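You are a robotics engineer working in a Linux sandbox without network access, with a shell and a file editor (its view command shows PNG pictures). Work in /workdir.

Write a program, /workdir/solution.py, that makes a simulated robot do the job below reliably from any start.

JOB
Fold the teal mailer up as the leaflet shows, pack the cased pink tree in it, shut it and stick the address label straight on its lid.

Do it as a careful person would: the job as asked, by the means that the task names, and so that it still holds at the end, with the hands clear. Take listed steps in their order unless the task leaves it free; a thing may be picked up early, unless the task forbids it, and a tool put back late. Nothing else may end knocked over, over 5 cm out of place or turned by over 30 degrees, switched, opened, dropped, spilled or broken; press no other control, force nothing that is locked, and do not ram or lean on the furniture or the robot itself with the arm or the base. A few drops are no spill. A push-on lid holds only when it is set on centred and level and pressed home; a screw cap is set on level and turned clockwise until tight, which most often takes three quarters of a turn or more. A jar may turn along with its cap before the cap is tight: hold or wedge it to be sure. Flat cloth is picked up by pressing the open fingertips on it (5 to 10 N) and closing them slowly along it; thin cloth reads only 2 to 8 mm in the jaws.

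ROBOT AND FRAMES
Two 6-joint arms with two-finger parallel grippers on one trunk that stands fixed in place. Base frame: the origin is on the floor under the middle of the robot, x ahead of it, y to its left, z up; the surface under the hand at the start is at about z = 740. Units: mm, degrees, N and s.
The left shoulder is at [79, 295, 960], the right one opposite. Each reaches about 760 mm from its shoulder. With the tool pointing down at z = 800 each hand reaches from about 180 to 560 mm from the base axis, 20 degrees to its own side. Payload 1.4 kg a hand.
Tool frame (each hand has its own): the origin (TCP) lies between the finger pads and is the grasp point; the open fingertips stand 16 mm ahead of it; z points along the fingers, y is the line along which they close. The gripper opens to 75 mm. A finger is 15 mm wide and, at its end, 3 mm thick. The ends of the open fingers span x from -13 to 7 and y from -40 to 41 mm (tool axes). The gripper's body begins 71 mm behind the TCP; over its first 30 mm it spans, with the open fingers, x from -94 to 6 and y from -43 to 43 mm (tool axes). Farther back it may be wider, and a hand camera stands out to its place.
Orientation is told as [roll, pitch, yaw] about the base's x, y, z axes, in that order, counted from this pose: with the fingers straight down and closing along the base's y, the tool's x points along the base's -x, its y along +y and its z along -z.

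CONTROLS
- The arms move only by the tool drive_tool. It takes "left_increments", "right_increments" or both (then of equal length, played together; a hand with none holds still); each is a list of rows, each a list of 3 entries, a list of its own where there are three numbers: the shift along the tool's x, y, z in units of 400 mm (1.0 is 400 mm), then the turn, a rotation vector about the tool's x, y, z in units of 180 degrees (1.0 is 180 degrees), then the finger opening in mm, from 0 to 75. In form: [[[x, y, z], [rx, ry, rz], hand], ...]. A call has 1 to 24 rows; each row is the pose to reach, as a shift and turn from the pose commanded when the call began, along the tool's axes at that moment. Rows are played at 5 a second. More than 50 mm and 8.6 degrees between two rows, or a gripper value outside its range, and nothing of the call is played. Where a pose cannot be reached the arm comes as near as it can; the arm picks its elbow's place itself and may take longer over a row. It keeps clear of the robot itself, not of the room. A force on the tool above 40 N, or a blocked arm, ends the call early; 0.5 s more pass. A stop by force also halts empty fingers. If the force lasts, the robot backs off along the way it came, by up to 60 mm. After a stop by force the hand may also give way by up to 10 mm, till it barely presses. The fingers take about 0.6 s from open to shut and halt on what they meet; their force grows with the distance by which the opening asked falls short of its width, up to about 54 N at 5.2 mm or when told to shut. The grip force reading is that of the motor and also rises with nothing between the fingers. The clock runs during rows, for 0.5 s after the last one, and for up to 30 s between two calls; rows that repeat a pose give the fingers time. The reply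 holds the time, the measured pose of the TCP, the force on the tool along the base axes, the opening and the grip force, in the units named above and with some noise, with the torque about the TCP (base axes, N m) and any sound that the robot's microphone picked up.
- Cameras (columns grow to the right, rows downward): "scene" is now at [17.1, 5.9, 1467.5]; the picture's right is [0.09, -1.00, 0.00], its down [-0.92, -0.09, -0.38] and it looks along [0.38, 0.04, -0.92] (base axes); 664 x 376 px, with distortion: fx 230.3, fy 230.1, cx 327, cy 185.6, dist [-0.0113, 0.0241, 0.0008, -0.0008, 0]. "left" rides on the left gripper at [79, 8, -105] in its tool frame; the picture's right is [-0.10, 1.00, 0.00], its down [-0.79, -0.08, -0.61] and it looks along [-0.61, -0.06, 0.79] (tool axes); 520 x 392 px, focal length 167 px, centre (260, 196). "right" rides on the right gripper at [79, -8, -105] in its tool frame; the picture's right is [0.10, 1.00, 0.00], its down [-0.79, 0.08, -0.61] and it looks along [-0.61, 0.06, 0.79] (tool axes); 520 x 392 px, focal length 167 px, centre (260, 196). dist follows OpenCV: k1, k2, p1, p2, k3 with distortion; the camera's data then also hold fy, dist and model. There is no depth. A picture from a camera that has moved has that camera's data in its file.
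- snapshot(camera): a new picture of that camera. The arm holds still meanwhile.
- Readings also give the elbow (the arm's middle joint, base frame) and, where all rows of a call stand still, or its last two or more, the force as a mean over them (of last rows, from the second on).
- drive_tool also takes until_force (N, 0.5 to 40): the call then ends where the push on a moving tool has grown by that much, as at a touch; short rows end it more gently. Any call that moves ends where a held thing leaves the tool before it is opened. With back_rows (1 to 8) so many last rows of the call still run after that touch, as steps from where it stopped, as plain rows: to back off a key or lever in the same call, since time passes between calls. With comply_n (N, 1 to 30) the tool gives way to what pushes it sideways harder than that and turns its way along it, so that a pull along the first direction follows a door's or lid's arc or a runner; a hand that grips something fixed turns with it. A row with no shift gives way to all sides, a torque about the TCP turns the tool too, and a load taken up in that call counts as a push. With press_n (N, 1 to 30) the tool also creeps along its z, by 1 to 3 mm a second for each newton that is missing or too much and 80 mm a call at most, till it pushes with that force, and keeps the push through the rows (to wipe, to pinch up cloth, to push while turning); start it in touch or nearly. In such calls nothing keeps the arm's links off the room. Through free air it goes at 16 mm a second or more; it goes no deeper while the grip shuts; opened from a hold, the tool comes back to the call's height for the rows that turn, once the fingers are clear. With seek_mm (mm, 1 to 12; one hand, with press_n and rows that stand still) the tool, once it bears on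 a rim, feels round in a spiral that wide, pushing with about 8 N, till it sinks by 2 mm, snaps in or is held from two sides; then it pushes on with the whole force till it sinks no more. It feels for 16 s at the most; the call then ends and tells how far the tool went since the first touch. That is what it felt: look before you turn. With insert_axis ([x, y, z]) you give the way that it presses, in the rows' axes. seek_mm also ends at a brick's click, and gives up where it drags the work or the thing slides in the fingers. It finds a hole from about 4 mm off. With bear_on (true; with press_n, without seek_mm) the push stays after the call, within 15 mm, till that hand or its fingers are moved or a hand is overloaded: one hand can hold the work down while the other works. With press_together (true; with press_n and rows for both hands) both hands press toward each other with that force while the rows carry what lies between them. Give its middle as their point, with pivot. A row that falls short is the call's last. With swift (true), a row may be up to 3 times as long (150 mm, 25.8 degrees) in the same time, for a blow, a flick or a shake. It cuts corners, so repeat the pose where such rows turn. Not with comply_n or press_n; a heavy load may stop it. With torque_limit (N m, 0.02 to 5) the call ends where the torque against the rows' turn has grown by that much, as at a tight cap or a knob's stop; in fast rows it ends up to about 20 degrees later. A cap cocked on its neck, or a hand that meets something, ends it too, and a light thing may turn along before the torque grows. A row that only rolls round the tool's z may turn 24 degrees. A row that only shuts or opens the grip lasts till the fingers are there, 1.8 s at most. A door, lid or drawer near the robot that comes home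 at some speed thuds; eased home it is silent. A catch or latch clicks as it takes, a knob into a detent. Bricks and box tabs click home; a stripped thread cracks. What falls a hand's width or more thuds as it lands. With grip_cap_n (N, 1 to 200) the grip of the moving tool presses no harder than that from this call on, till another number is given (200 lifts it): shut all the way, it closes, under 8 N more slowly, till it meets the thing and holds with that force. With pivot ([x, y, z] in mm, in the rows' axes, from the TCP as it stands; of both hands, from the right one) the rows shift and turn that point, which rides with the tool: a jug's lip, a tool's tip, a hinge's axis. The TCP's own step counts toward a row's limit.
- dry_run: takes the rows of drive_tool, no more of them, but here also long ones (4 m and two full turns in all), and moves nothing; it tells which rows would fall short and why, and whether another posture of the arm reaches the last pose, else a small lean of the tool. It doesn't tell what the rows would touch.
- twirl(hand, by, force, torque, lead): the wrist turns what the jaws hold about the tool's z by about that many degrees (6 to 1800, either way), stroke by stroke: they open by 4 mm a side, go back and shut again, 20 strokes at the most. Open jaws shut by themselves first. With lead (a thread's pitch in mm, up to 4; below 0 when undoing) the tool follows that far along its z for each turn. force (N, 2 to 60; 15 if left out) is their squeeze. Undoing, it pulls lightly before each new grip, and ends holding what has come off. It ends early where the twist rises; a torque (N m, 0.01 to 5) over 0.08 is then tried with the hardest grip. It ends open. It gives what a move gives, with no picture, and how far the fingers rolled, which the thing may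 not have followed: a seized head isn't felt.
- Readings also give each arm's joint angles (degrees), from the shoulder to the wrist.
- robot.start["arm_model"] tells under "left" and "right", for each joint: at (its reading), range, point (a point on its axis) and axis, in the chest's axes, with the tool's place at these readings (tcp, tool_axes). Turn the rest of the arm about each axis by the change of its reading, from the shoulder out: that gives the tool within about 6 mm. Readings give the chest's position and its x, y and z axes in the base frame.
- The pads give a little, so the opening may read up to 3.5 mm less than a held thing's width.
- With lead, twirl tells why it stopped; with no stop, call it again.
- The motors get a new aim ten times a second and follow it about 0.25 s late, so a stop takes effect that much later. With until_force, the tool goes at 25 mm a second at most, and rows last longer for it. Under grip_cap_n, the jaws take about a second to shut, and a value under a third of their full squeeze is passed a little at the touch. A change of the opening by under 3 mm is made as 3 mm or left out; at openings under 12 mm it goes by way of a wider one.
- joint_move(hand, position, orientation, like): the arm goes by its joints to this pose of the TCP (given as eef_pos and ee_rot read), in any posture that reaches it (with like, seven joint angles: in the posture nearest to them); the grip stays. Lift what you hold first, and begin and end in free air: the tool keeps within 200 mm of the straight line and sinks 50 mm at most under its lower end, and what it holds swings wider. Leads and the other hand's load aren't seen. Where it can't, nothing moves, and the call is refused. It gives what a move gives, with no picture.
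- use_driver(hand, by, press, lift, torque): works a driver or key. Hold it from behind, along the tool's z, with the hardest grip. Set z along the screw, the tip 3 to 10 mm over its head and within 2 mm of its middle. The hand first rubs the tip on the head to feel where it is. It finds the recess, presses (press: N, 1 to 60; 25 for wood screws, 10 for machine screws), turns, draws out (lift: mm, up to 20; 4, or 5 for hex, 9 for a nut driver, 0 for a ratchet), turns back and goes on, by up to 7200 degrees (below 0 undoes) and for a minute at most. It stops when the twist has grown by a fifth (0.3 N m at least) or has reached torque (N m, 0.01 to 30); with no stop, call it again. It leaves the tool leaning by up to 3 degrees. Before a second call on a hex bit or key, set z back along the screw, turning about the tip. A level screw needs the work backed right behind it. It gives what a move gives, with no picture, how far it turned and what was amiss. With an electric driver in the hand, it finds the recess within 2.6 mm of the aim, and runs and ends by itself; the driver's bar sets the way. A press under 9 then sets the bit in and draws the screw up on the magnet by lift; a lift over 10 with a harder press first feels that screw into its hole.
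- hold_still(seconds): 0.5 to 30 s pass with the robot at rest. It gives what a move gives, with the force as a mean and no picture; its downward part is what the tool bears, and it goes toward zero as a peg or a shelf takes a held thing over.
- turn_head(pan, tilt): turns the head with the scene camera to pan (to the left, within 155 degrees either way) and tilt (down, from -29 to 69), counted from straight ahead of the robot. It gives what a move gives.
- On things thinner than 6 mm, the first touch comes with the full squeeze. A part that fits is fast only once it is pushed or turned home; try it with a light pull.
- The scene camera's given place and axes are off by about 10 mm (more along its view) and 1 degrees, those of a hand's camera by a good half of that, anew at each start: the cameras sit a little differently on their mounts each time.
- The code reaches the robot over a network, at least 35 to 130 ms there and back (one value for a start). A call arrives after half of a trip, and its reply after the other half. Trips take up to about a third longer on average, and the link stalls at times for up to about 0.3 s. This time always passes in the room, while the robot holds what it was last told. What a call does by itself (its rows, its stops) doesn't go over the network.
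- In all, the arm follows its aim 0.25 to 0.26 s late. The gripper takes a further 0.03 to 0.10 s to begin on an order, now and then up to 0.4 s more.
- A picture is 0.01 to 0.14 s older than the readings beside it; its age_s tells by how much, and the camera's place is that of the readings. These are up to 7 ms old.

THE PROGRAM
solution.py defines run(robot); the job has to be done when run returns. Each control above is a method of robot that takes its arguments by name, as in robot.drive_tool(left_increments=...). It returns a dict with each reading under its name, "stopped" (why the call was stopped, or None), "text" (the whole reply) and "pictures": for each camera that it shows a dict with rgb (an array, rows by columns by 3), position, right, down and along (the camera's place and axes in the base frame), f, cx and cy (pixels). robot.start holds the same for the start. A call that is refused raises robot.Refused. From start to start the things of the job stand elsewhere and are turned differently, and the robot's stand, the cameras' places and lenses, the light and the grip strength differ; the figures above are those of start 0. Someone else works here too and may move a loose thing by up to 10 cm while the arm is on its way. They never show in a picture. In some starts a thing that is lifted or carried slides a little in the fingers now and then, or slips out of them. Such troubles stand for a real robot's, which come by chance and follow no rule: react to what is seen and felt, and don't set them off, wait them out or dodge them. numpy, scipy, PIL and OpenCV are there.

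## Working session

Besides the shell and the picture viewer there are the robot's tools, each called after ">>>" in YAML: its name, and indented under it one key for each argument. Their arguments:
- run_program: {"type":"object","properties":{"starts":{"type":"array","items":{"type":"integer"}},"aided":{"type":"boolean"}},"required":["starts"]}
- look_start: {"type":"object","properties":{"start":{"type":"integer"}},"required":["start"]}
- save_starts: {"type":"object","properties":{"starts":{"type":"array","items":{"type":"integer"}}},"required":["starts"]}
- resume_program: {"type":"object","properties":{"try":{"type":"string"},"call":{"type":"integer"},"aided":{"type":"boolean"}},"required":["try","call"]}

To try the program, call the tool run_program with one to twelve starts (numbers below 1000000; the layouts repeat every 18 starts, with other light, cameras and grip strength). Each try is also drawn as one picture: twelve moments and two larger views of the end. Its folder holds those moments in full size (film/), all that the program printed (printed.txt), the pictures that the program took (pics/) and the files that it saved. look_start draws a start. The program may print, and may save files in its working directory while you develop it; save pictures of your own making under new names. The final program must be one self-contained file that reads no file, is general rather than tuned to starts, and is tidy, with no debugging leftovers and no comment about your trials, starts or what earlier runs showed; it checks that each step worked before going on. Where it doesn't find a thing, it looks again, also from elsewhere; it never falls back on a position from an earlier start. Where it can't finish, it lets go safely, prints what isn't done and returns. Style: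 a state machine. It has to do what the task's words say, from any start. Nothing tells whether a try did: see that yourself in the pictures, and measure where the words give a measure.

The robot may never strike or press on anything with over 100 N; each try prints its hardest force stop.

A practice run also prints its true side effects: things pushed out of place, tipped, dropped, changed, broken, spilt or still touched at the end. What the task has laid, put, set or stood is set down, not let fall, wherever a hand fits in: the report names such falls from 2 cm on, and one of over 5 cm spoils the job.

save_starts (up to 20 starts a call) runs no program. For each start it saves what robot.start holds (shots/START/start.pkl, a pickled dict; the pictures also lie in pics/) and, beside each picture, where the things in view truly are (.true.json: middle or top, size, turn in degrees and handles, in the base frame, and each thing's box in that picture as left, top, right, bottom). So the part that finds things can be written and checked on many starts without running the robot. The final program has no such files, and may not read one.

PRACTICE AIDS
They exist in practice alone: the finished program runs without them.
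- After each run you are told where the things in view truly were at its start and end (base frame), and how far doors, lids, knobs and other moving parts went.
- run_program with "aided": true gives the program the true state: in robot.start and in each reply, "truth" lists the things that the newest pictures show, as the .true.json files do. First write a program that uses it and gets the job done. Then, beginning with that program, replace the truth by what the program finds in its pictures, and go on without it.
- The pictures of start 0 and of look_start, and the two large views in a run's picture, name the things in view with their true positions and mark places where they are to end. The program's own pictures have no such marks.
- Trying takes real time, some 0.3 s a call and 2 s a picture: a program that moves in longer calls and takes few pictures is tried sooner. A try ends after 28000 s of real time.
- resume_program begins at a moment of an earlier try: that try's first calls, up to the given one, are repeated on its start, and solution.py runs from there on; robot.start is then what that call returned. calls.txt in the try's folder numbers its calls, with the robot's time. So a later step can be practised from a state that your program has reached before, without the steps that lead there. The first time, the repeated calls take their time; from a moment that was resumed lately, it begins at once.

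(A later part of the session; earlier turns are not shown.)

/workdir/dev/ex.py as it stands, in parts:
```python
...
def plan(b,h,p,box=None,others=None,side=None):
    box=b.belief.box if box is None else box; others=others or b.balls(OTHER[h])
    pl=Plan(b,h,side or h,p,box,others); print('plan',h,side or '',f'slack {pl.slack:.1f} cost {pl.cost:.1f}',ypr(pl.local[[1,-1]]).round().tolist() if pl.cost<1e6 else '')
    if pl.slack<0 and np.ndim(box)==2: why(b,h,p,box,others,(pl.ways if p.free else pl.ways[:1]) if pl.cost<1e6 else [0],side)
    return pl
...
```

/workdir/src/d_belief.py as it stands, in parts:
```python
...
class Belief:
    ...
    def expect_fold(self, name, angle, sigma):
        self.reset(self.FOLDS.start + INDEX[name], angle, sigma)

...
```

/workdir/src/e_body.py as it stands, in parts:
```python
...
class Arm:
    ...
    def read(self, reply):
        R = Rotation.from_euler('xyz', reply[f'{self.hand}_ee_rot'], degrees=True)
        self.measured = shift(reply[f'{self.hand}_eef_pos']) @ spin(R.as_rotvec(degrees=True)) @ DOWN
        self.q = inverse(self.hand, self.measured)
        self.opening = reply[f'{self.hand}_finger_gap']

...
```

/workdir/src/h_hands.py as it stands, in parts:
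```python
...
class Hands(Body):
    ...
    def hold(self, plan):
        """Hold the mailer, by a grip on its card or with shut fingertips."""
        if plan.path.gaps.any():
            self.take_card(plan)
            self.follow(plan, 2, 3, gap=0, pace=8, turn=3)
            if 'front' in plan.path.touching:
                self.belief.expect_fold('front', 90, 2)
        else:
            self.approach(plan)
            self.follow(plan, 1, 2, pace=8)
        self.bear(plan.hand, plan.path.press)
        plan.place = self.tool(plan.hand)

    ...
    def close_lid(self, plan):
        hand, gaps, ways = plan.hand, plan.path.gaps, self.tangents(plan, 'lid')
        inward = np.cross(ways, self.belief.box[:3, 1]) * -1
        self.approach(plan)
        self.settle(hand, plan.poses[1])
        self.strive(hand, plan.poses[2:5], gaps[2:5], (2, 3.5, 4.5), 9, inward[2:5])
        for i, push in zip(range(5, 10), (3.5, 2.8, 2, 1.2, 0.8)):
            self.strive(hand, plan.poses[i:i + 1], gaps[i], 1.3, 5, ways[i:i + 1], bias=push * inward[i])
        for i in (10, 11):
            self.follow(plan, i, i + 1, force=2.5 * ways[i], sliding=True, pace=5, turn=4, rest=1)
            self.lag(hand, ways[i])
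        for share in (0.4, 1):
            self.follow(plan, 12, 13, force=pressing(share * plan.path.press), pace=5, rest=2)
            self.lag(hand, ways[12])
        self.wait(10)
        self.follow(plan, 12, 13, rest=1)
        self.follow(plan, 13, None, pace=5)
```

```bash
cd /workdir; cat src/i_case.py src/k_label.py; cat dev/h.py dev/m.sh dev/x23.py dev/x22.py dev/x20.py dev/x13.py dev/x14.py dev/x6.py
```

```text
from h_hands import *

# ---------------------------------------------------------------------------
# Moving the tree's case
# ---------------------------------------------------------------------------

CASE_BALLS = np.c_[grid((-35, -12, 12, 35), (-10, 10), (18, 24)), np.full(16, 18)]
WORK_CENTRE = np.array([380, 50])


class CaseHandler(Hands):
    def see_tree(self, name):
        view = self.snapshot(name)
        return find_tree(view, self.camera(name, view))

    def case_plan(self, target):
        """The best way to bring the case to a pose, or None."""
        tree, box = self.room.tree, self.belief.box
        path, self.room.tree = case_path(self.belief.folds, inv(box) @ tree, inv(box) @ target), None
        plans = [Plan(self, hand, 'left', path, box, self.balls(OTHER[hand])) for hand in SIDE]
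        self.room.tree = tree
        return min((plan for plan in plans if plan.slack > -2), key=lambda plan: plan.cost, default=None)

    def lay_bys(self):
        """Free places for the case, those farthest from the work first."""
        places = on_table(*grid(np.arange(self.room.edge + 45, 680, 15), np.arange(100, 520, 15), np.arange(0, 180, 15)).T)
        rim = carry(places, np.vstack([outline(54, 30, 20, 5), outline(22, 48, 20, 3)]))
        card = card_distance(self.belief.box @ folded(self.belief.folds), rim).min(0)
        free = np.minimum(self.room.obstacles(rim, tree=False), card - 10).min(1)
        away = norm(rim[..., :2] - WORK_CENTRE).min(1)
        order = np.argsort(-np.minimum(away, 380) - np.minimum(free, 40))
        order = order[(free[order] > 12) & (rim[order, :, 0].min(1) > self.room.edge + 12)]
        holds = places[order, None] @ posed((0, 0, 25), *choices((0, 180), (-30, 0, 30)), at=PAD)
        order = order[joint_margin(self.belief.joints('left', holds)).max(1) > 8]
        return places[order]

    def move_case(self, target):
        """Pick the case up where it is seen to lie, and set it down at a pose."""
        for _ in range(5):
            plan = self.case_plan(target)
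            if plan is None:
                raise Trouble('no hand can move the case')
            hand, arm, believed = plan.hand, self.arms[plan.hand], self.room.tree
            self.travel(hand, plan.poses[0], 75)
            self.settle(hand)
            seen = self.see_tree(hand)
            if seen is None:
                raise Trouble('the case is not where it was')
            self.room.tree = seen
            if norm(spot(inv(believed) @ seen)) < 8:
                break
        poses = plan.poses
        grasp = self.room.tree @ inv(believed) @ poses[1]
        self.go(hand, [grasp @ shift(0, 0, -45), grasp], pace=12, rest=1)
        self.grip(hand, 0, rest=6, grip_cap_n=18)
        if not 45 < arm.opening < 60:
            raise Trouble('the fingers have missed the case')
        self.room.tree, inside = None, inv(poses[2]) @ target
        arm.held = np.c_[carry(inside, CASE_BALLS[:, :3]), CASE_BALLS[:, 3]]
        self.go(hand, shift(0, 0, 20) @ grasp, pace=10)
        self.travel(hand, shift(0, 0, 20) @ poses[2])
        self.settle(hand, shift(0, 0, 8) @ poses[2])
        self.go(hand, poses[2], force=pressing(2), pace=5, rest=1)
        self.go(hand, self.tool(hand))
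        self.grip(hand, 63, rest=3, grip_cap_n=200)
        arm.held, self.room.tree = arm.held[:0], target
        self.go(hand, poses[3])
from j_mover import *

# ---------------------------------------------------------------------------
# The address label
# ---------------------------------------------------------------------------

STUCK = shift(2, -15, WALL)   # the label on the lid, where the leaflet draws it
NIP = -27.0                   # the fingertips hold the label up to here, from its middle
FREE = LABEL[0] / 2 - NIP
DROOP = 5


def label_path(folds, origin=None):
    """The fingers nip the end that overhangs the feeder, one above and one below. On the lid the free end
    touches first; the hand swings down round it, and then draws its lower finger out."""
    flip, pitch, slant, slope = choices((1, -1), (-30, -15, 0, 15, 30), (25, 33, 41, 50, 58), (28, 36, 45))

    def nip(x, z, tilt, above=0):
        return posed(vec(x, 0, z), 90 * flip, pitch, -flip * (90 - tilt)) @ shift(0, flip * above, 0)

    def swing(angle, height=0):
        return STUCK @ nip(NIP + FREE * (1 - cosd(angle)), FREE * sind(angle) + height, slope)

    taking = [] if origin is None else [(origin @ nip(NIP - 40, 6, slant), 26, folds), (origin @ nip(NIP, 0, slant), 26, folds),
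                                        (origin @ nip(NIP - 25, 75, slant), 0, folds)]
    steep = slope + DROOP
    return Path(taking + [(pose, 0, folds) for pose in (swing(steep, 45), swing(steep, 5), swing(steep),
                                                        swing(steep * 2 / 3), swing(steep / 3), swing(4))]
                + [(STUCK @ nip(NIP - back, z, slope, 6), 12, folds) for back, z in ((0, 5), (28, 4), (45, 25))],
                ('lid', 'front', 'tuck'), bias=slant / 15 + slope / 15 + abs(pitch) / 30)


def dab_path(folds):
    """Two fingertips press the label down, bit by bit from its far end."""
    yaw, pitch = choices((0, 180), np.arange(-45, 46, 9))
    return Path([(STUCK @ posed((x, 0, z), yaw, pitch), 28, folds) for x in np.linspace(35, -35, 6) for z in (12, 0)],
                ['lid'], bias=abs(pitch) / 15, press=7)


class Labeller(Mover):
    def label_plan(self):
        feeder, box = self.room.feeder, self.belief.box
        path, self.room.feeder = label_path(self.belief.folds, inv(box) @ feeder @ shift(0, 0, LABEL_HEIGHT)), None
        plans = [Plan(self, hand, 'left', path, box, self.balls(OTHER[hand])) for hand in SIDE]
        self.room.feeder = feeder
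        return min((plan for plan in plans if plan.slack > -2), key=lambda plan: plan.cost, default=None)

    def see_label(self, hand):
        """Look at the feeder from above."""
        views = self.room.feeder @ posed((-10, 0, 135), *choices(range(-90, 91, 15), (-20, 0, 20)))
        self.travel(hand, views[joint_margin(self.belief.joints(hand, views)).argmax()], 75)
        view = self.snapshot(hand)
        near = spot(self.room.feeder) + grid(*2 * [np.arange(-40, 41, 8)], np.arange(-20, 21, 10))
        tints, camera = Tints(view), self.camera(hand, view)
        found = FEEDER.find(tints, camera, near)
        return None if found is None else LABEL_ON_FEEDER.find(tints, camera, spot(found)[None], (4, 4, 4))

    def take_label(self, plan):
        hand = plan.hand
        self.travel(hand, plan.poses[0], plan.path.gaps[0])
        self.settle(hand)
        self.follow(plan, 1, 2, pace=6, rest=1)
        self.grip(hand, 0, rest=4, grip_cap_n=20)
        self.follow(plan, 2, 3, sliding=True, pace=5)

    def lay_label(self, plan):
        hand, other = plan.hand, OTHER[plan.hand]
        self.travel(hand, plan.poses[3])
        self.look(hand)
        self.settle(hand, plan.poses[4])
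        self.follow(plan, 5, 9, pace=4, rest=1)
        self.lag(hand, pressing(1))
        path = hold_path(self.belief.folds, apply(STUCK, grid((10, 22), [0], [0])), ['lid'], press=6)
        pin = Plan(self, other, 'left', path, self.belief.box, tuple(np.concatenate(part) for part in zip(*plan.balls()[8:])))
        if pin.slack > -2:
            self.hold(pin)
        self.lag(hand, pressing(1))
        self.follow(plan, 9, 10, sliding=True, rest=2, grip_cap_n=200)
        self.lag(hand, pressing(1))
        for i in (10, 11):
            self.follow(plan, i, i + 1, sliding=True, pace=4, rest=1)
            self.lag(hand, pressing(1))
        self.park(hand)
        if pin.slack > -2:
            self.leave(pin)
        self.park(other)

    def dab(self, plan):
        self.approach(plan)
        for up, down in zip(plan.poses[::2], plan.poses[1::2]):
            self.go(plan.hand, [up, down, down], force=np.outer((0, 0, 1), pressing(plan.path.press)), pace=8, rest=2)
            self.go(plan.hand, [down, up], pace=8)
"development harness: logging, checkpoints, truth"
import sys,pickle,os,time,glob,copy; sys.path[:0]=['/workdir/src','/workdir/dev']
from e_body import *
import e_body
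np.set_printoptions(precision=1,suppress=True,linewidth=220)
class Logged:
    def __init__(s,robot,n=0): s.r=robot; s.n=n; s.start=robot.start; s.Refused=robot.Refused; s.truth={}; s.last=robot.start; s.note(robot.start); s.t0=time.time(); s.fresh=[]
    def note(s,r):
        s.fresh=[t['name'] for t in r.get('truth',[])]
        for t in r.get('truth',[]): s.truth[t['name']]=t
    def __getattr__(s,k):
        f=getattr(s.r,k)
        def g(**a):
            s.n+=1; r=f(**a); s.note(r)
            if 'time_s' in r: s.last=r
            for l in r['text'].split('\n'):
                if any(w in l for w in('reach','sound','heard','click','thud')): print('  !!',s.n,l[:200])
            if r.get('stopped'): print('  STOP',s.n,r['stopped'])
            return r
        return g
def short(n): return n.replace('teal mailer ','').replace('left ','L').replace('right ','R').replace(' wall','').replace('wall ','').replace(' flap','').replace('lid wing','wing').replace('front ear','fear').replace('back ear','bear')
def tr(b,tag=''):
    R=b.robot; T=R.truth; B=b.belief
    est={short(p.name):a for p,a in zip(PANELS,B.folds)}
    tru={short(n):(t['now'],n in R.fresh) for n,t in T.items() if 'now' in t}
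    if ONLY: print(R.n,tag,'|',*[f"{n} {tru[n][0]:.0f}" for n in ONLY if n in tru],*([] if not (m:=T.get('teal mailer')) else [f"box {m['centre'][0]:.0f} {m['centre'][1]:.0f} {wrap(m['yaw']+90):.0f} t{m['tilt']}"])); return
    s=' '.join(f"{n} {tru[n][0]:.0f}/{a:.0f}" if tru.get(n,(0,0))[1] else f"{n} ?/{a:.0f}" for n,a in est.items() if max(abs(tru[n][0]) if tru.get(n,(0,0))[1] else 0,abs(a))>2.5)
    m=T.get('teal mailer') if 'teal mailer' in R.fresh else None
    print(R.n,tag,'|',s,'|',(f"box {m['centre']} {wrap(m['yaw']+90):.0f} tilt {m['tilt']}" if m else ''),'est',spot(B.box))
def tip(b,h,tag='',at=TIP):
    M=inv(b.belief.box)@b.tool(h); A=inv(b.belief.box)@b.aim(h); r=b.robot.last
    print(b.robot.n,tag,h[0],'tip',apply(M,at),'err',apply(M,at)-apply(A,at),'F',np.array(r.get(h+'_mean force',r[h+'_ft_force'])),'gap',r[h+'_finger_gap'],r[h+'_grasp_force'])
def draw(view,fit,z=1):
    im=cv2.resize(view.rgb[...,::-1].clip(0,255).astype(np.uint8),None,fx=z,fy=z,interpolation=cv2.INTER_CUBIC)
    if fit.rims:
        for u,g in zip(fit.rims.pixels,fit.agrees): cv2.circle(im,tuple(int(v) for v in (u+.5)*z),1 if z>1 else 0,(0,255,255) if g else (0,0,255),-1)
    return im
_look=Body.look
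def look(s,name,view=None,guesses=()):
    R=s.robot
    if not isinstance(R,Logged): return _look(s,name,view,guesses)
    view=view or s.snapshot(name)
    if getattr(R.r,'mock',0) is True: return NoFit()
    s.robot=None; pickle.dump((s,name,view,R.truth,R.fresh),open(f'fit{R.n:03d}.pkl','wb')); s.robot=R
    f=_look(s,name,view,guesses)
    cv2.imwrite(f'fit{R.n:03d}_{name}.jpg',draw(view,f,2))
    if VERB[0] or f.share<.6: print('   fit',R.n,name,f'{f.share:.2f}',f.agrees.sum())
    if VERB[0]: tr(s)
    return f
VERB=[1]
Body.look=look
def mark(b,tag=''):
    if getattr(b.robot.r,'mock',0) is True: return
    R=b.robot; b.robot=None; pickle.dump(b,open(f'ck{R.n}.pkl','wb')); b.robot=R; print('## mark',R.n,tag,f"t={R.last.get('time_s',0):.0f} real={time.time()-R.t0:.0f}")
def load(robot,run,n):
    f=glob.glob(f'/workdir/runs/{run}*/ck{n}.pkl')+glob.glob(f'/workdir/runs/{run}*/fit{n:03d}.pkl'); b=pickle.load(open(f[0],'rb'))
    if isinstance(b,tuple): b=b[0]
    b.robot=Logged(robot,n); return b
Arm.contact=TIP
class Refused(Exception): pass
class Mock:
    "perfectly tracking robot without pictures"
    Refused=Refused; mock=True; case=False
    def __init__(s): s.start=pickle.load(open('/workdir/shots/8/start.pkl','rb')); s.t=0; s.rows=[]; s.b=None; s.cmd={h:Arm(h,s.start).command for h in SIDE}; s.gap={h:75 for h in SIDE}
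    def reply(s):
        r={'time_s':s.t,'stopped':None,'text':''}
        for h in SIDE:
            M=s.cmd[h]
            if s.b and norm(s.b.arms[h].force)>0: M=forward(h,s.b.arms[h].goal)
            r.update({h+'_eef_pos':M[:3,3],h+'_ee_rot':Rotation.from_matrix((M@DOWN)[:3,:3]).as_euler('xyz',degrees=True),h+'_finger_gap':max(s.gap[h],50 if s.case else 2.2),h+'_ft_force':[0,0,0],h+'_grasp_force':0})
        return r
    def hold_still(s,seconds): s.t+=seconds; return s.reply()
    def turn_head(s,**k): return s.reply()
    def snapshot(s,camera):
        p=dict(s.start['pictures'][camera])
        if camera in SIDE:
            C=s.cmd[camera]@Arm(camera,s.start).given_mount; p.update(position=C[:3,3],right=C[:3,0],down=C[:3,1],along=C[:3,2])
        return {'pictures':{camera:p},'text':''}
    def drive_tool(s,**k):
        if 'grip_cap_n' in k: s.case=k['grip_cap_n'] in (18,14)
        for h in SIDE:
            R=k.get(h+'_increments')
            if not R: continue
            assert len(R)<=24
            M=np.array([s.cmd[h]@shift(np.array(r[0])*400)@spin(np.array(r[1])*180) for r in R]); q=inverse(h,M)
            c,rad=arm_balls(h,q,np.array([r[2] for r in R])); d=((c@PLATE[:,:3].T+PLATE[:,3]).max(-1)-rad).min()
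            if s.b:
                cl=s.b.clearance(h,s.b.arms[h].goal,R[-1][2])
                if cl[1:3].min()<-2 or cl[4]<-8: print('  MOCK clear',h,cl)
            if joint_margin(q).min()<1.5 or d<3: print('  MOCK limit',h,joint_margin(q).min().round(1),'plate',d.round(1),q[joint_margin(q).argmin()])
            s.cmd[h]=M[-1]; s.gap[h]=R[-1][2]
        s.t+=.2*len(R or k.get('left_increments'))+.5; return s.reply()
class NoFit:
    share=1.;good=True;agrees=np.ones(99,bool);rims=None;change=np.zeros(23);gain=np.zeros((59,23));prior=spread=np.eye(23)
    def support(s,n): return 50,50
_load=load
def load(robot,run,n):
    b=_load(robot,run,n)
    if getattr(robot,'mock',0) is True: robot.b=b; robot.cmd={h:b.arms[h].command for h in SIDE}
    return b
def sol(mod): open('/workdir/solution.py','w').write(f"import sys; sys.path.insert(0,'/workdir/dev')\nfrom {mod} import run\n")
def upgrade(b,cls): b.__class__=cls; return b
def snap(b,tag=''): b.snapshot('scene'); tr(b,tag)
ONLY=[]
#!/bin/bash
# run a module on the mock robot and make it the program
mkdir -p /tmp/mock; cd /tmp/mock; python3 -c "
import sys; sys.path.insert(0,'/workdir/dev')
import h,$1
h.sol('$1'); $1.run(h.Mock()); print('mock ok')" 2>&1 | ${2:-grep -v -E "tip|est"} | tail -${3:-15}
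from x13 import *
from k_label import *
def wings(b,s,F=None): return O(b,wing_poke,[front_hold],same=True,sides=[s],folds=F)
def run(robot):
    b=old(robot,'075',946,Labeller); VERB[0]=0; B=b.belief; pin(b); ONLY[:]='back lid tuck Lwing Rwing'.split(); B.expect_fold('tuck',74,3); b.look('scene')
    for s in SIDE:
        pl,ho=b.arrange(wings(b,s),[wings(b,OTHER[s])()] if s=='left' else []); VERB[0]=2
        b.hold(ho)
        b.poke(pl,ho,'left wing',3); VERB[0]=0; B.expect_fold(f'{s} wing',70,3); B.expect_fold('lid',2,3); b.park(pl.hand); b.leave(ho); B.expect_box(None,3,2); b.review(); tr(b,'wing'); print(spot(B.box),B.folds[1:5]); mark(b,s)
    pl,ho=b.arrange(O(b,lid_close,same=True)); mark(b,'arranged'); VERB[0]=2
    b.close_lid(pl); VERB[0]=0; B.lock_fold('lid',90,2); b.park(pl.hand); snap(b,'end'); mark(b,'shut')
from x20 import *
from k_label import *
import ex
def lab(b,t,cams=('scene',)):
    for c in cams: b.snapshot(c)
    if not mock(b): l=b.robot.truth['address label']; print(b.robot.n,t,l['centre'],l['yaw'],l['tilt'],l['foot_top_z'],b.robot.truth['teal mailer lid']['centre'],b.robot.truth['teal mailer lid']['now'])
def run(robot):
    b=upgrade(shut(robot),Labeller); B=b.belief; VERB[0]=0; ONLY[:]=['lid']; b.review(); F=b.see_label('right'); b.room.feeder=b.room.feeder if mock(b) else F; pl=b.label_plan(); b.take_label(pl); mark(b,'taken'); h=pl.hand; print(h,pl.slack,ypr(pl.local[[1,5]]).round().tolist())
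    Labeller.lag=lambda s,h,d: lab(s,f'tip {apply(inv(B.box@STUCK)@s.tool(h),TIP)} gap {s.arms[h].opening}',(h,'scene'))
    b.lay_label(pl); lab(b,'laid'); mark(b,'laid')
    pl,_=b.cast(O(b,dab_path,sides=['left'])(),B.box,-2); print(pl.hand,ypr(pl.local[1]))
    b.dab(pl); b.go(pl.hand,shift(0,0,50)@b.aim(pl.hand)); lab(b,'dabbed',(pl.hand,)); b.park(pl.hand); lab(b,'end'); mark(b,'end')
from x16 import *
def shut(robot):
    b=old(robot,'080',1218); B=b.belief; B.lock_fold('lid',90,1); B.lock_fold('back',90.5,1); B.lock_fold('tuck',104,1); [B.lock_fold(s+' wing',89) for s in SIDE]
    for a in b.arms.values(): a.gap=75
    return b
def run(robot):
    b=shut(robot); B=b.belief; b.look('scene'); F=b.room.feeder; print(spot(F))
    for h,M in (('right',F@posed((-20,0,110),0,-20)),('right',F@posed((-75,0,78),0,-75)),('right',posed((560,-40,900),10,-60)),('left',B.box@posed((0,0,110),0,0))):
        print(b.belief.joints(h,M))
        b.travel(h,M,75); b.snapshot(h); 
        if h=='left' and not mock(b): print([t for k,t in b.robot.truth.items() if k in b.robot.fresh and 'now' not in t])
        if M[1,3]>-100: b.park(h)
from ex import *
def pin(b):
    B=b.belief; B.locked=np.zeros(len(PANELS),bool); B.lock_fold('bottom',0,.01); B.lock_fold('back',85.5,2); B.lock_fold('front',89,2)
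    for s in SIDE:
        for n,a in (('outer',89.6),('top',80),('inner',100),('front ear',89.5),('back ear',89.5)): B.lock_fold(f'{s} {n}',a)
def run(robot):
    b=old(robot,'072',831); VERB[0]=0; B=b.belief; pin(b); ONLY[:]='front back lid tuck Lwing Rwing'.split()
    b.look('scene')
    b.arrange(O(b,lambda f:packing_path(f,(-30,)),sides=['left'],same=True))
    T=B.box@PACKED
    pl=b.case_plan(T); print(pl and (pl.hand,pl.slack,ypr(pl.local).round().tolist()))
    b.move_case(T); b.room.tree=None; after(b,'left',1); print(getattr(b.robot,'truth',{}).get('cased pink tree'),spot(B.box)); mark(b,'packed')
    pl,ho=b.arrange(O(b,tuck_poke,[wing_hold],same=True)); mark(b,'arranged')
    b.hold(ho); mark(b,'held'); VERB[0]=2
    b.poke(pl,'tuck',3); VERB[0]=0; B.expect_fold('tuck',100,10); b.park(pl.hand); b.leave(ho); after(b,'left right',3); mark(b,'tuck')
from x13 import *
def run(robot):
    b=old(robot,'073',897); VERB[0]=0; B=b.belief; ONLY[:]='lid tuck Lwing Rwing'.split()
    pl,ho=b.arrange(O(b,tuck_poke,[wing_hold],same=True,sides=['left']))
    b.hold(ho); mark(b,'held'); VERB[0]=2
    b.poke(pl,'tuck',6); VERB[0]=0; B.expect_fold('tuck',100,10); b.park(pl.hand); b.leave(ho); after(b,'left right',3); mark(b,'tuck')
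from ex import *
import json
def truth_of(robot):
    T={t['name']:t for t in robot.start['truth']}
    return T
def keep(b,name,tag):
    v=b.snapshot(name); R=b.robot; b.robot=None; pickle.dump((b,name,v,R.truth,R.fresh),open(f'{tag}.pkl','wb')); b.robot=R; return v
def run(robot):
    b=Hands(Logged(robot)); VERB[0]=0; T=b.robot.truth
    for h,s in SIDE.items():
        b.travel(h,posed((420,250*s,1020),pitch=-45)); shots=[]
        for g in (0,40,75):
            b.grip(h,g); shots.append((b.snapshot(h),b.arms[h].opening))
        b.arms[h].mount,sh=fit_mount(b.arms[h].given_mount,shots)
        if sh<.8: print('mount',sh)
        b.park(h)
    v=keep(b,'scene','scene0'); sc,W=find_blank(v,v.given,lambda p:p[:,0]<185); b.belief.expect_box(W); b.look('scene',v)
    c=apply(b.belief.box,(30,0,0))
    for h,s in SIDE.items():
        for x,y,z,yaw,pitch,roll in ((20,60,150,-20,-10,0),(-20,60,110,-80,-15,20),(0,30,100,-80,-15,-25),(20,40,90,30,-10,-20),(30,0,80,-20,-30,25),(-40,90,90,-120,0,0)):
            M=posed(c+(x,s*y,z),s*yaw,pitch,s*roll)
            q=b.belief.joints(h,M)
            if joint_margin(q)<5 or b.clearance(h,q,75).min()<10: continue
            b.travel(h,M); b.look(h)
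        b.park(h)
    keep(b,'scene','scene1'); mark(b)
    for h,n,dy in (('left','cased pink tree',0),('right','address label',90)):
        t=T[n]; P=np.array(t['centre'])
        for k,z in enumerate((150,75)):
            M=np.array([posed(P+(0,0,z),t['yaw']+dy+f,p,r) for f in (0,180) for p in (0,-15,15,-30,30,-45) for r in (0,-15,15,-30,30)])
            q=b.belief.joints(h,M); ok=(joint_margin(q)>5)&(b.clearance(h,q,75).min(-1)>8)
            if not ok.any(): print('none',n,z); continue
            b.travel(h,M[np.argmax(ok*(2-M[:,2,2]))]); keep(b,h,f'{h}{k}')
        b.park(h)
```

```bash
cd /workdir; sed -n 1,135p dev/ex.py
```

```text
from h import *
from g_paths import *
BN=['fing']*FINGERS+['body']*16+['motor']+['wrist']*3+['brack']*4+['cam']+['upper']*5+['fore']*5+['link']*3
def why(b,hand,p,box,others,ways=None,side=None):
    side=side or hand; passing=[f[SAME_SIDE[side]] for f in p.passing]
    q=b.belief.joints(hand,box@MIRROR[side]@p.poses@MIRROR[side])
    for w in ([None] if p.free else range(q.shape[1]) if ways is None else ways):
        out=[]
        for i in range(len(q)):
            qq=q[i,ways[i] if p.free else w]; m=np.minimum(qq-Q_MIN,Q_MAX-qq); m[2]=min(m[2],(qq[2]-FOREARM_RISE-12)/2)
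            c,r=b.belief.balls(hand,qq,p.gaps[i]); card=card_distance(box@folded(p.folds[i][SAME_SIDE[side]]),c); card[SAME_SIDE[side][[INDEX[n] for n in p.touching]],:FINGERS]=99
            for st in passing: card=np.minimum(card,card_distance(box@folded(st),c))
            sp=np.stack([card.min(0),*b.distances(c,others)])-r-ROOM_NEEDED; k,j=np.unravel_index(sp.argmin(),sp.shape)
            if m.min()<4: out.append(f'{i}:J{m.argmin()+1}={qq[m.argmin()]:.0f}')
            elif sp.min()<0: out.append(f"{i}:{BN[j]}-{[short(PANELS[card[:,j].argmin()].name),'room','table','plate','other'][k]}{sp.min():.0f}")
        print('  way',w,*out)
def ypr(M):
    R=(M@DOWN)[...,:3,:3]; return Rotation.from_matrix(R).as_euler('ZXY',degrees=True)[...,[0,2,1]]
def wrench(b,h,point):
    "force and moment that the tool exerts at a point, from the joints' deflection"
    a=b.arms[h]; L=levers(h,a.q,apply(forward(h,a.q),point)); L2=[levers(h,a.q,apply(forward(h,a.q),point)+1000*e)-L for e in np.eye(3)]
    ax=np.stack([L2[1][:,2],L2[2][:,0],L2[0][:,1]],1)
    return np.linalg.solve(np.c_[L,ax],a.load)
def st(b,h,tag='',at=None):
    at=b.arms[h].contact if at is None else at; I=inv(b.belief.box); M=I@b.tool(h); A=I@b.aim(h); w=wrench(b,h,at); R=I[:3,:3]
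    print(b.robot.n,tag,h[0],apply(M,at),'err',apply(M,at)-apply(A,at),rotvec(M@inv(A)),'F',R@w[:3],'M',(R@w[3:]*100).round(),'gap',b.arms[h].opening,b.robot.last[h+'_grasp_force'])
def plan(b,h,p,box=None,others=None,side=None):
    box=b.belief.box if box is None else box; others=others or b.balls(OTHER[h])
    pl=Plan(b,h,side or h,p,box,others); print('plan',h,side or '',f'slack {pl.slack:.1f} cost {pl.cost:.1f}',ypr(pl.local[[1,-1]]).round().tolist() if pl.cost<1e6 else '')
    if pl.slack<0 and np.ndim(box)==2: why(b,h,p,box,others,(pl.ways if p.free else pl.ways[:1]) if pl.cost<1e6 else [0],side)
    return pl
from j_mover import *
def drag(b,W):
    S=spot(b.belief.box); t=np.linspace(0,1,2+int(norm((np.array(W)-S)*(1,1,2.2))/35))[:,None]; B=on_table(*(S+t*(np.array(W)-S)).T); BB=np.r_[B[:1],B]
    P=[]; o=NOBODY
    for h in SIDE:
        P.append(plan(b,h,hold_path(b.folds(h),[(0,115,CARD)],('left outer','left top'),7,35,len(B)),BB,o)); o=P[0].balls()
    b.drag(P,B[1:]); snap(b,'dragged')
    for h in SIDE: b.park(h)
    b.look('scene'); tr(b)
def holder(b,h,p,pts=((-20,115,CARD),(20,115,CARD),(0,135,CARD)),touch=('left outer','left top')):
    o=OTHER[h]; pl=plan(b,h,p,others=NOBODY)
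    balls=tuple(np.concatenate(x) for x in zip(*pl.balls()[::2]))
    return pl,plan(b,o,hold_path(b.folds(o),pts,touch,passing=[f[SAME_SIDE['right']] for f in p.folds[1::2]]),others=balls)
_lag=Hands.lag
def lag(s,h,d):
    r=_lag(s,h,d)
    if VERB[0]>1 and not getattr(s.robot.r,'mock',0) is True: [s.snapshot(c) for c in CAMS]; s.robot.fresh=list(s.robot.truth) if len(CAMS)>1 else s.robot.fresh; tr(s,f'lag {r[0]:.1f} push {norm(s.arms[h].force):.1f} gap {s.arms[h].opening} tip {apply(inv(s.belief.box)@s.tool(h),TIP)}')
    return r
Hands.lag=lag
def after(b,h,slide=3,**folds):
    for n,(a,s) in folds.items(): b.belief.expect_fold(n.replace('_',' '),a,s)
    b.belief.expect_box(None,slide,slide*.6)
    for k in h.split(): b.park(k)
    b.look('scene'); tr(b)
_play=Body.play
WATCH=[]
def play(s,tracks,*a,**k):
    r=_play(s,tracks,*a,**k)
    if WATCH and not getattr(s.robot.r,'mock',0) is True:
        for h in tracks: st(s,h)
        for c in WATCH:
            if c in ('scene',*SIDE): s.snapshot(c); tr(s) if c==WATCH[-1] and VERB[0]>1 else 0
    return r
Body.play=play

_pi=Path.__init__
def pi(s,stages,touching=(),*a,**k): _pi(s,stages,touching,*a,**k); s.touching=touching
Path.__init__=pi
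Arm.held=np.zeros((0,4))
def old(robot,run,n,cls=None):
    b=upgrade(load(robot,run,n),cls or Mover)
    if getattr(b,'room',None) is None:
        _,name,v,_,_=pickle.load(open(sorted(glob.glob(f'/workdir/runs/{run}*/fit*_scene.jpg'))[-1].replace('_scene.jpg','.pkl'),'rb')); b.room=Room(v,b.camera(name,v))
    if mock(b): b.see_tree=lambda n:b.room.tree
    return b
def mock(b): return getattr(b.robot.r,'mock',0) is True
def steer(b,W,hands=SIDE):
    S=spot(b.belief.box); t=np.linspace(0,1,2+int(norm((np.array(W)-S)*(1,1,2.2))/35))[:,None]; B=on_table(*(S+t*(np.array(W)-S)).T)
    pl=min((plan(b,h,handle_path(b.folds(h),len(B)),np.r_[B[:1],B]) for h in hands),key=lambda p:p.cost)
    b.steer(pl,B[1:]); after(b,pl.hand,1)
def where(b,steps,top=6,folds=None):
    "steps: list of (name, [(hand,side,path)...]); progressive filter"
    t=time.time(); free,cost,before=b.routes(); k=np.flatnonzero((free>8)&(cost<5e3)&(abs(SPOTS[:,2])<=50)); L=np.full(len(k),99.)
    for name,opts in steps:
        l=np.max([p.leeway(b,h,s,BOXES[k]) for h,s,p in opts],0); print(name,(l>0).sum(),'of',len(k),f'{time.time()-t:.0f}s',SPOTS[k[l>0]].min(0,initial=999),SPOTS[k[l>0]].max(0,initial=-999))
        if not (l>0).any(): break
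        k,L=k[l>0],np.minimum(L,l)[l>0]
    o=np.argsort(cost[k]/40-np.minimum(L,10))[:top]; print(np.c_[SPOTS[k[o]],L[o],cost[k[o]]].round().tolist())
    return k[o],before
def opts(b,f,sides=SIDE,folds=None,hands=SIDE):
    F=b.belief.folds if folds is None else folds; out=[]
    for s in sides:
        p=f(F[SAME_SIDE[s]]); out+=[(h,s,p) for h in hands]
    return out
def best(b,O):
    P=[Plan(b,h,s,p,b.belief.box,NOBODY) for h,s,p in O]; pl=min(P,key=lambda p:p.cost+1e3*(p.slack<0)); print('BEST',pl.hand,pl.side,[round(p.slack) for p in P],f'{pl.cost:.1f}',ypr(pl.local[[1,-1]]).round().tolist()); return pl
def holder2(b,pl,pts=((-20,115,CARD),(20,115,CARD),(0,135,CARD),(0,60,CARD)),touch=('left outer','left top','bottom')):
    o=OTHER[pl.hand]; p=pl.path; F=[f[SAME_SIDE[pl.side]][SAME_SIDE[o]] for f in p.folds[1::2]]
    balls=tuple(np.concatenate(x) for x in zip(*pl.balls()[::2]))
    return plan(b,o,hold_path(b.folds(o),pts,touch,passing=F),others=balls)
def holder2(b,pl):
    t=time.time(); ho=b.holder(pl); print('holder',ho.hand,f'{ho.slack:.1f} {ho.cost:.1f}',apply(ho.local[1],TIP),ypr(ho.local[1]).round(),f'{time.time()-t:.1f}s'); return ho
CAMS=['scene']
Body.clicks=0
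def holder2(b,pl):
    ho=b.holder(pl,b.belief.box); print('holder',ho.hand,f'{ho.slack:.1f} {ho.cost:.1f}',apply(ho.local[1],TIP) if ho.cost<1e6 else ''); return ho
def both(b,O,box=None,firm=False):
    box=b.belief.box if box is None else box
    P=sorted((Plan(b,h,s,p,box,NOBODY) for h,s,p in O),key=lambda p:p.cost); print('slacks',[(p.hand[0],round(p.slack)) for p in P])
    for pl in P:
        if pl.slack<-2.5: continue
        ho=b.holder(pl,box,firm); print("  ho",round(ho.slack))
        if ho.slack>=-2: print(' use',pl.hand,pl.side,ypr(pl.local[[1,-1]]).round().tolist(),'hold',apply(ho.local[1],TIP),f'{ho.slack:.0f}'); return pl,ho
def tight(p,w):
    for i in range(len(p.poses)):
        c=hand_balls(p.poses[i,w],p.gaps[i]); card=np.min([card_distance(folded(s),c) for s in p.states(i)],0); card[[INDEX[n] for n in p.touching],:FINGERS]=99
        sp=np.vstack([card,c[:,2]])-(RADII+ROOM_NEEDED)[:HAND_BALLS]; k,j=np.unravel_index(sp.argmin(),sp.shape)
        if sp.min()<1: print(f" {i}:{BN[j]}{j}-{short(PANELS[k].name) if k<len(PANELS) else 'table'}{sp.min():.0f}",end='')
    print()
def table(b,p,h='left',s='left',xs=(320,360,400,440,480),ys=(-100,-50,0,50,100),yaws=(-45,-30,-15,0,15,30,45,60,90)):
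    for yaw in yaws: print(h,f'{yaw:4}',*[' '.join(f"{l:2.0f}" if l>-.5 else ' .' for l in p.leeway(b,h,s,on_table(x,np.array(ys),yaw)))+' |' for x in xs])
def O(b,make,holds=(),sides=SIDE,same=False,folds=None):
    def f():
        F=b.belief.folds if folds is None else folds
        return [Option(h,s,p,F,holds) for s in sides for p in [make(F[SAME_SIDE[s]])] for h in ([s] if same else SIDE)]
    return f
_bs=Mover.best_spot
def bs(s,*a):
    t=time.time(); g=_bs(s,*a); print('spot',SPOTS[g],f'{time.time()-t:.0f}s'); return g
Mover.best_spot=bs
_ar=Mover.arrange
def ar(s,*a):
    pl,ho=_ar(s,*a); print(' use',pl.hand,pl.side,f'{pl.slack:.0f}',ypr(pl.local[[1,-1]]).round().tolist(),*(('hold',apply(ho.local[1],TIP),ypr(ho.local[1]).round(),f'{ho.slack:.0f}') if ho else ()),'at',spot(s.belief.box)); return pl,ho
Mover.arrange=ar
```

```bash
cd /workdir; python3 - <<'E'
import re
p='src/h_hands.py'; s=open(p).read()
s=s.replace("inward = np.cross(ways, self.belief.box[:3, 1]) * -1","inward = np.cross(ways, self.belief.box[:3, 1])")
s=s.replace("""            if 'front' in plan.path.touching:
                self.belief.expect_fold('front', 85, 3)
""","""            if 'front' in plan.path.touching and not self.belief.locked[INDEX['front']]:
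                self.belief.expect_fold('front', 85, 3)
""")
open(p,'w').write(s)
E
time dev/m.sh x23 "grep -v est" 30; cat solution.py
```

```text
 use left left 3 [[60.0, 50.0, -10.0], [60.0, 50.0, -10.0]] hold [-59.6  50.   35.3] [ 90. -34.  -1.] 4 at [356.9 -19.9  10.9]
981 wing |
[356.9 -19.9  10.9] [90.  85.5  2.  74. ]
 use right right 2 [[-75.0, 40.0, 10.0], [-75.0, 40.0, 10.0]] hold [-59.   38.   35.3] [-90. -24.   0.] 18 at [356.9 -19.9  10.9]
1016 wing |
[356.9 -19.9  10.9] [90.  85.5  2.  74. ]
 use left left 7 [[-90.0, -40.0, -23.0], [-90.0, -40.0, 1.0]] at [356.9 -19.9  10.9]
1046 end |
mock ok
import sys; sys.path.insert(0,'/workdir/dev')
from x23 import run
real	0m15.537s
user	0m15.322s
sys	0m0.544s
```

>>> resume_program:
  try: "085_start8"
  call: 946
  aided: true

```text
start 8: the program crashed; ended at 1765 s after 119 calls; force stops 0; side effects: post box lid is still touched; post box flap is still touched; picture: runs/086_start8/film.png
truly, at the start (base frame, mm): teal mailer middle [401.0, 14.0, 741.0], turned -96.0 degrees; cased pink tree middle [578.0, 191.0, 760.0], turned 142.0 degrees; teal mailer inside top [405.0, 14.0, 743.0], turned -96.0 degrees; address label middle [566.0, -280.0, 815.0], turned -73.0 degrees; orange carnelian tree middle [371.0, 485.0, 772.0], turned -90.0 degrees; yellow citrine tree middle [406.0, 425.0, 772.0], turned -90.0 degrees; purple amethyst tree middle [451.0, 485.0, 772.0], turned -90.0 degrees; blue sodalite tree middle [486.0, 425.0, 772.0], turned -90.0 degrees; stepped side middle [483.0, 551.0, 850.0], turned -90.0 degrees; stepped side middle [483.0, 599.0, 850.0], turned -90.0 degrees; slotted block middle [484.0, 575.0, 750.0], turned -90.0 degrees; green aventurine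 tree middle [536.0, 485.0, 772.0], turned -90.0 degrees; new roller middle [531.0, -750.0, 766.0], turned -90.0 degrees; roller cradle middle [531.0, -745.0, 752.0], turned -90.0 degrees; red garnet tree middle [571.0, 425.0, 772.0], turned -90.0 degrees; teal mailer left inner wall middle [421.0, 195.0, 741.0], turned to 0.0 degrees (shut 90.0, open 0.0)
truly, at the end (base frame, mm): teal mailer middle [341.0, -19.0, 741.0], turned -78.0 degrees; cased pink tree middle [342.0, -16.0, 763.0], turned 102.0 degrees; teal mailer inside top [345.0, -19.0, 743.0], turned -78.0 degrees; address label middle [566.0, -280.0, 815.0], turned -73.0 degrees; teal mailer tuck flap middle [352.0, -17.0, 887.0], turned to 132.6 degrees (shut 90.0, open 0.0); teal mailer lid middle [381.0, -11.0, 854.0], turned to 15.6 degrees (shut 90.0, open 0.0); teal mailer right lid wing middle [380.0, -98.0, 850.0], turned to 68.0 degrees (shut 90.0, open 0.0); teal mailer left lid wing middle [357.0, 85.0, 855.0], turned to 7.3 degrees (shut 90.0, open 0.0); teal mailer right wall top middle [359.0, -103.0, 800.0], turned to 80.6 degrees (shut 90.0, open 0.0); teal mailer left wall top middle [323.0, 64.0, 800.0], turned to 79.1 degrees (shut 90.0, open 0.0); teal mailer back wall middle [398.0, -7.0, 771.0], turned to 91.3 degrees (shut 90.0, open 0.0); teal mailer front wall middle [284.0, -32.0, 770.0], turned to 91.0 degrees (shut 90.0, open 0.0); teal mailer right inner wall middle [358.0, -99.0, 772.0], turned to 98.6 degrees (shut 90.0, open 0.0); teal mailer right outer wall middle [360.0, -106.0, 771.0], turned to 89.6 degrees (shut 90.0, open 0.0); teal mailer left outer wall middle [322.0, 67.0, 771.0], turned to 89.6 degrees (shut 90.0, open 0.0); label feeder middle [604.0, -269.0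, 777.0], turned -73.0 degrees
truly, parts that move: teal mailer left inner wall turns from 90 (shut) to 0 (open) degrees: 0 at the start, 0 to 100.1 on the way, 100 at the end; teal mailer right lid wing turns from 90 (shut) to 0 (open) degrees: 0.5 at the start, 0.5 to 119.8 on the way, 68 at the end; teal mailer left lid wing turns from 90 (shut) to 0 (open) degrees: 0.5 at the start, 0.5 to 21.1 on the way, 7.3 at the end; teal mailer right wall top turns from 90 (shut) to 0 (open) degrees: 80.4 at the start, 80.4 to 80.6 on the way, 80.6 at the end; teal mailer front wall turns from 90 (shut) to 0 (open) degrees: 89.8 at the start, 89.8 to 91.3 on the way, 91 at the end; teal mailer left wall top turns from 90 (shut) to 0 (open) degrees: 79.1 at the start, 79.1 to 79.1 on the way, 79.1 at the end; teal mailer left outer wall turns from 90 (shut) to 0 (open) degrees: 89.6 at the start, 89.6 to 89.6 on the way, 89.6 at the end; teal mailer lid turns from 90 (shut) to 0 (open) degrees: 0.7 at the start, 0.5 to 19.8 on the way, 15.6 at the end

1054 lag -3.5 push 3.1 gap 35.6 tip [ 39.5 -10.2 160.3] | back 91 lid 4 tuck 110 Lwing 7 Rwing 67 box 348 -15 13 t0
1056 lag -3.3 push 3.4 gap 29.6 tip [ 37.5 -10.4 154.4] | back 91 lid 6 tuck 123 Lwing 7 Rwing 67 box 348 -15 13 t0
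1058 lag -3.4 push 3.7 gap 29.8 tip [ 17.2 -10.7 147.2] | back 91 lid 17 tuck 123 Lwing 7 Rwing 67 box 348 -15 13 t0
1060 lag 8.4 push 3.1 gap 29.2 tip [ 10.1 -12.6 141.3] | back 91 lid 19 tuck 132 Lwing 7 Rwing 67 box 345 -16 13 t0
1062 lag 5.9 push 3.6 gap 29.4 tip [  7.4 -12.8 140.8] | back 91 lid 19 tuck 132 Lwing 7 Rwing 68 box 343 -17 13 t0
1064 lag 4.7 push 4.1 gap 29.6 tip [  6.1 -12.8 140.4] | back 91 lid 20 tuck 131 Lwing 7 Rwing 69 box 343 -17 13 t0
  STOP 1065 stopped in row 2 (left hand): the held thing left the tool; the commanded pose is now the measured one
Traceback (most recent call last):
  File "/workdir/dev/x23.py", line 11, in run
    b.close_lid(pl); VERB[0]=0; B.lock_fold('lid',90,2); b.park(pl.hand); snap(b,'end'); mark(b,'shut')
    ~~~~~~~~~~~^^^^
  File "/workdir/src/h_hands.py", line 286, in close_lid
    self.strive(hand, plan.poses[i:i + 1], gaps[i], 1.3, 5, ways[i:i + 1], bias=push * inward[i])
    ~~~~~~~~~~~^^^^^^^^^^^^^^^^^^^^^^^^^^^^^^^^^^^^^^^^^^^^^^^^^^^^^^^^^^^^^^^^^^^^^^^^^^^^^^^^^^
  File "/workdir/src/h_hands.py", line 101, in strive
    self.braced(hand, pose, gap, force * way + bias, holder, pace=10, turn=4, rest=1)
    ~~~~~~~~~~~^^^^^^^^^^^^^^^^^^^^^^^^^^^^^^^^^^^^^^^^^^^^^^^^^^^^^^^^^^^^^^^^^^^^^^
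  File "/workdir/src/h_hands.py", line 89, in braced
    self.move({**strokes, hand: stroke}, **options)
    ~~~~~~~~~^^^^^^^^^^^^^^^^^^^^^^^^^^^^^^^^^^^^^^
  File "/workdir/src/e_body.py", line 177, in move
    return self.play({hand: [np.concatenate(p) for p in zip(*parts[hand])] for hand in parts}, rest, **options)
           ~~~~~~~~~^^^^^^^^^^^^^^^^^^^^^^^^^^^^^^^^^^^^^^^^^^^^^^^^^^^^^^^^^^^^^^^^^^^^^^^^^^^^^^^^^^^^^^^^^^^
  File "/workdir/dev/ex.py", line 59, in play
    r=_play(s,tracks,*a,**k)
  File "/workdir/src/e_body.py", line 152, in play
    raise (Slip if 'left the tool' in reason else Trouble)(f'a move ended early: {reason}')
e_body.Slip: a move ended early: stopped in row 2 (left hand): the held thing left the tool; the commanded pose is now the measured one
```

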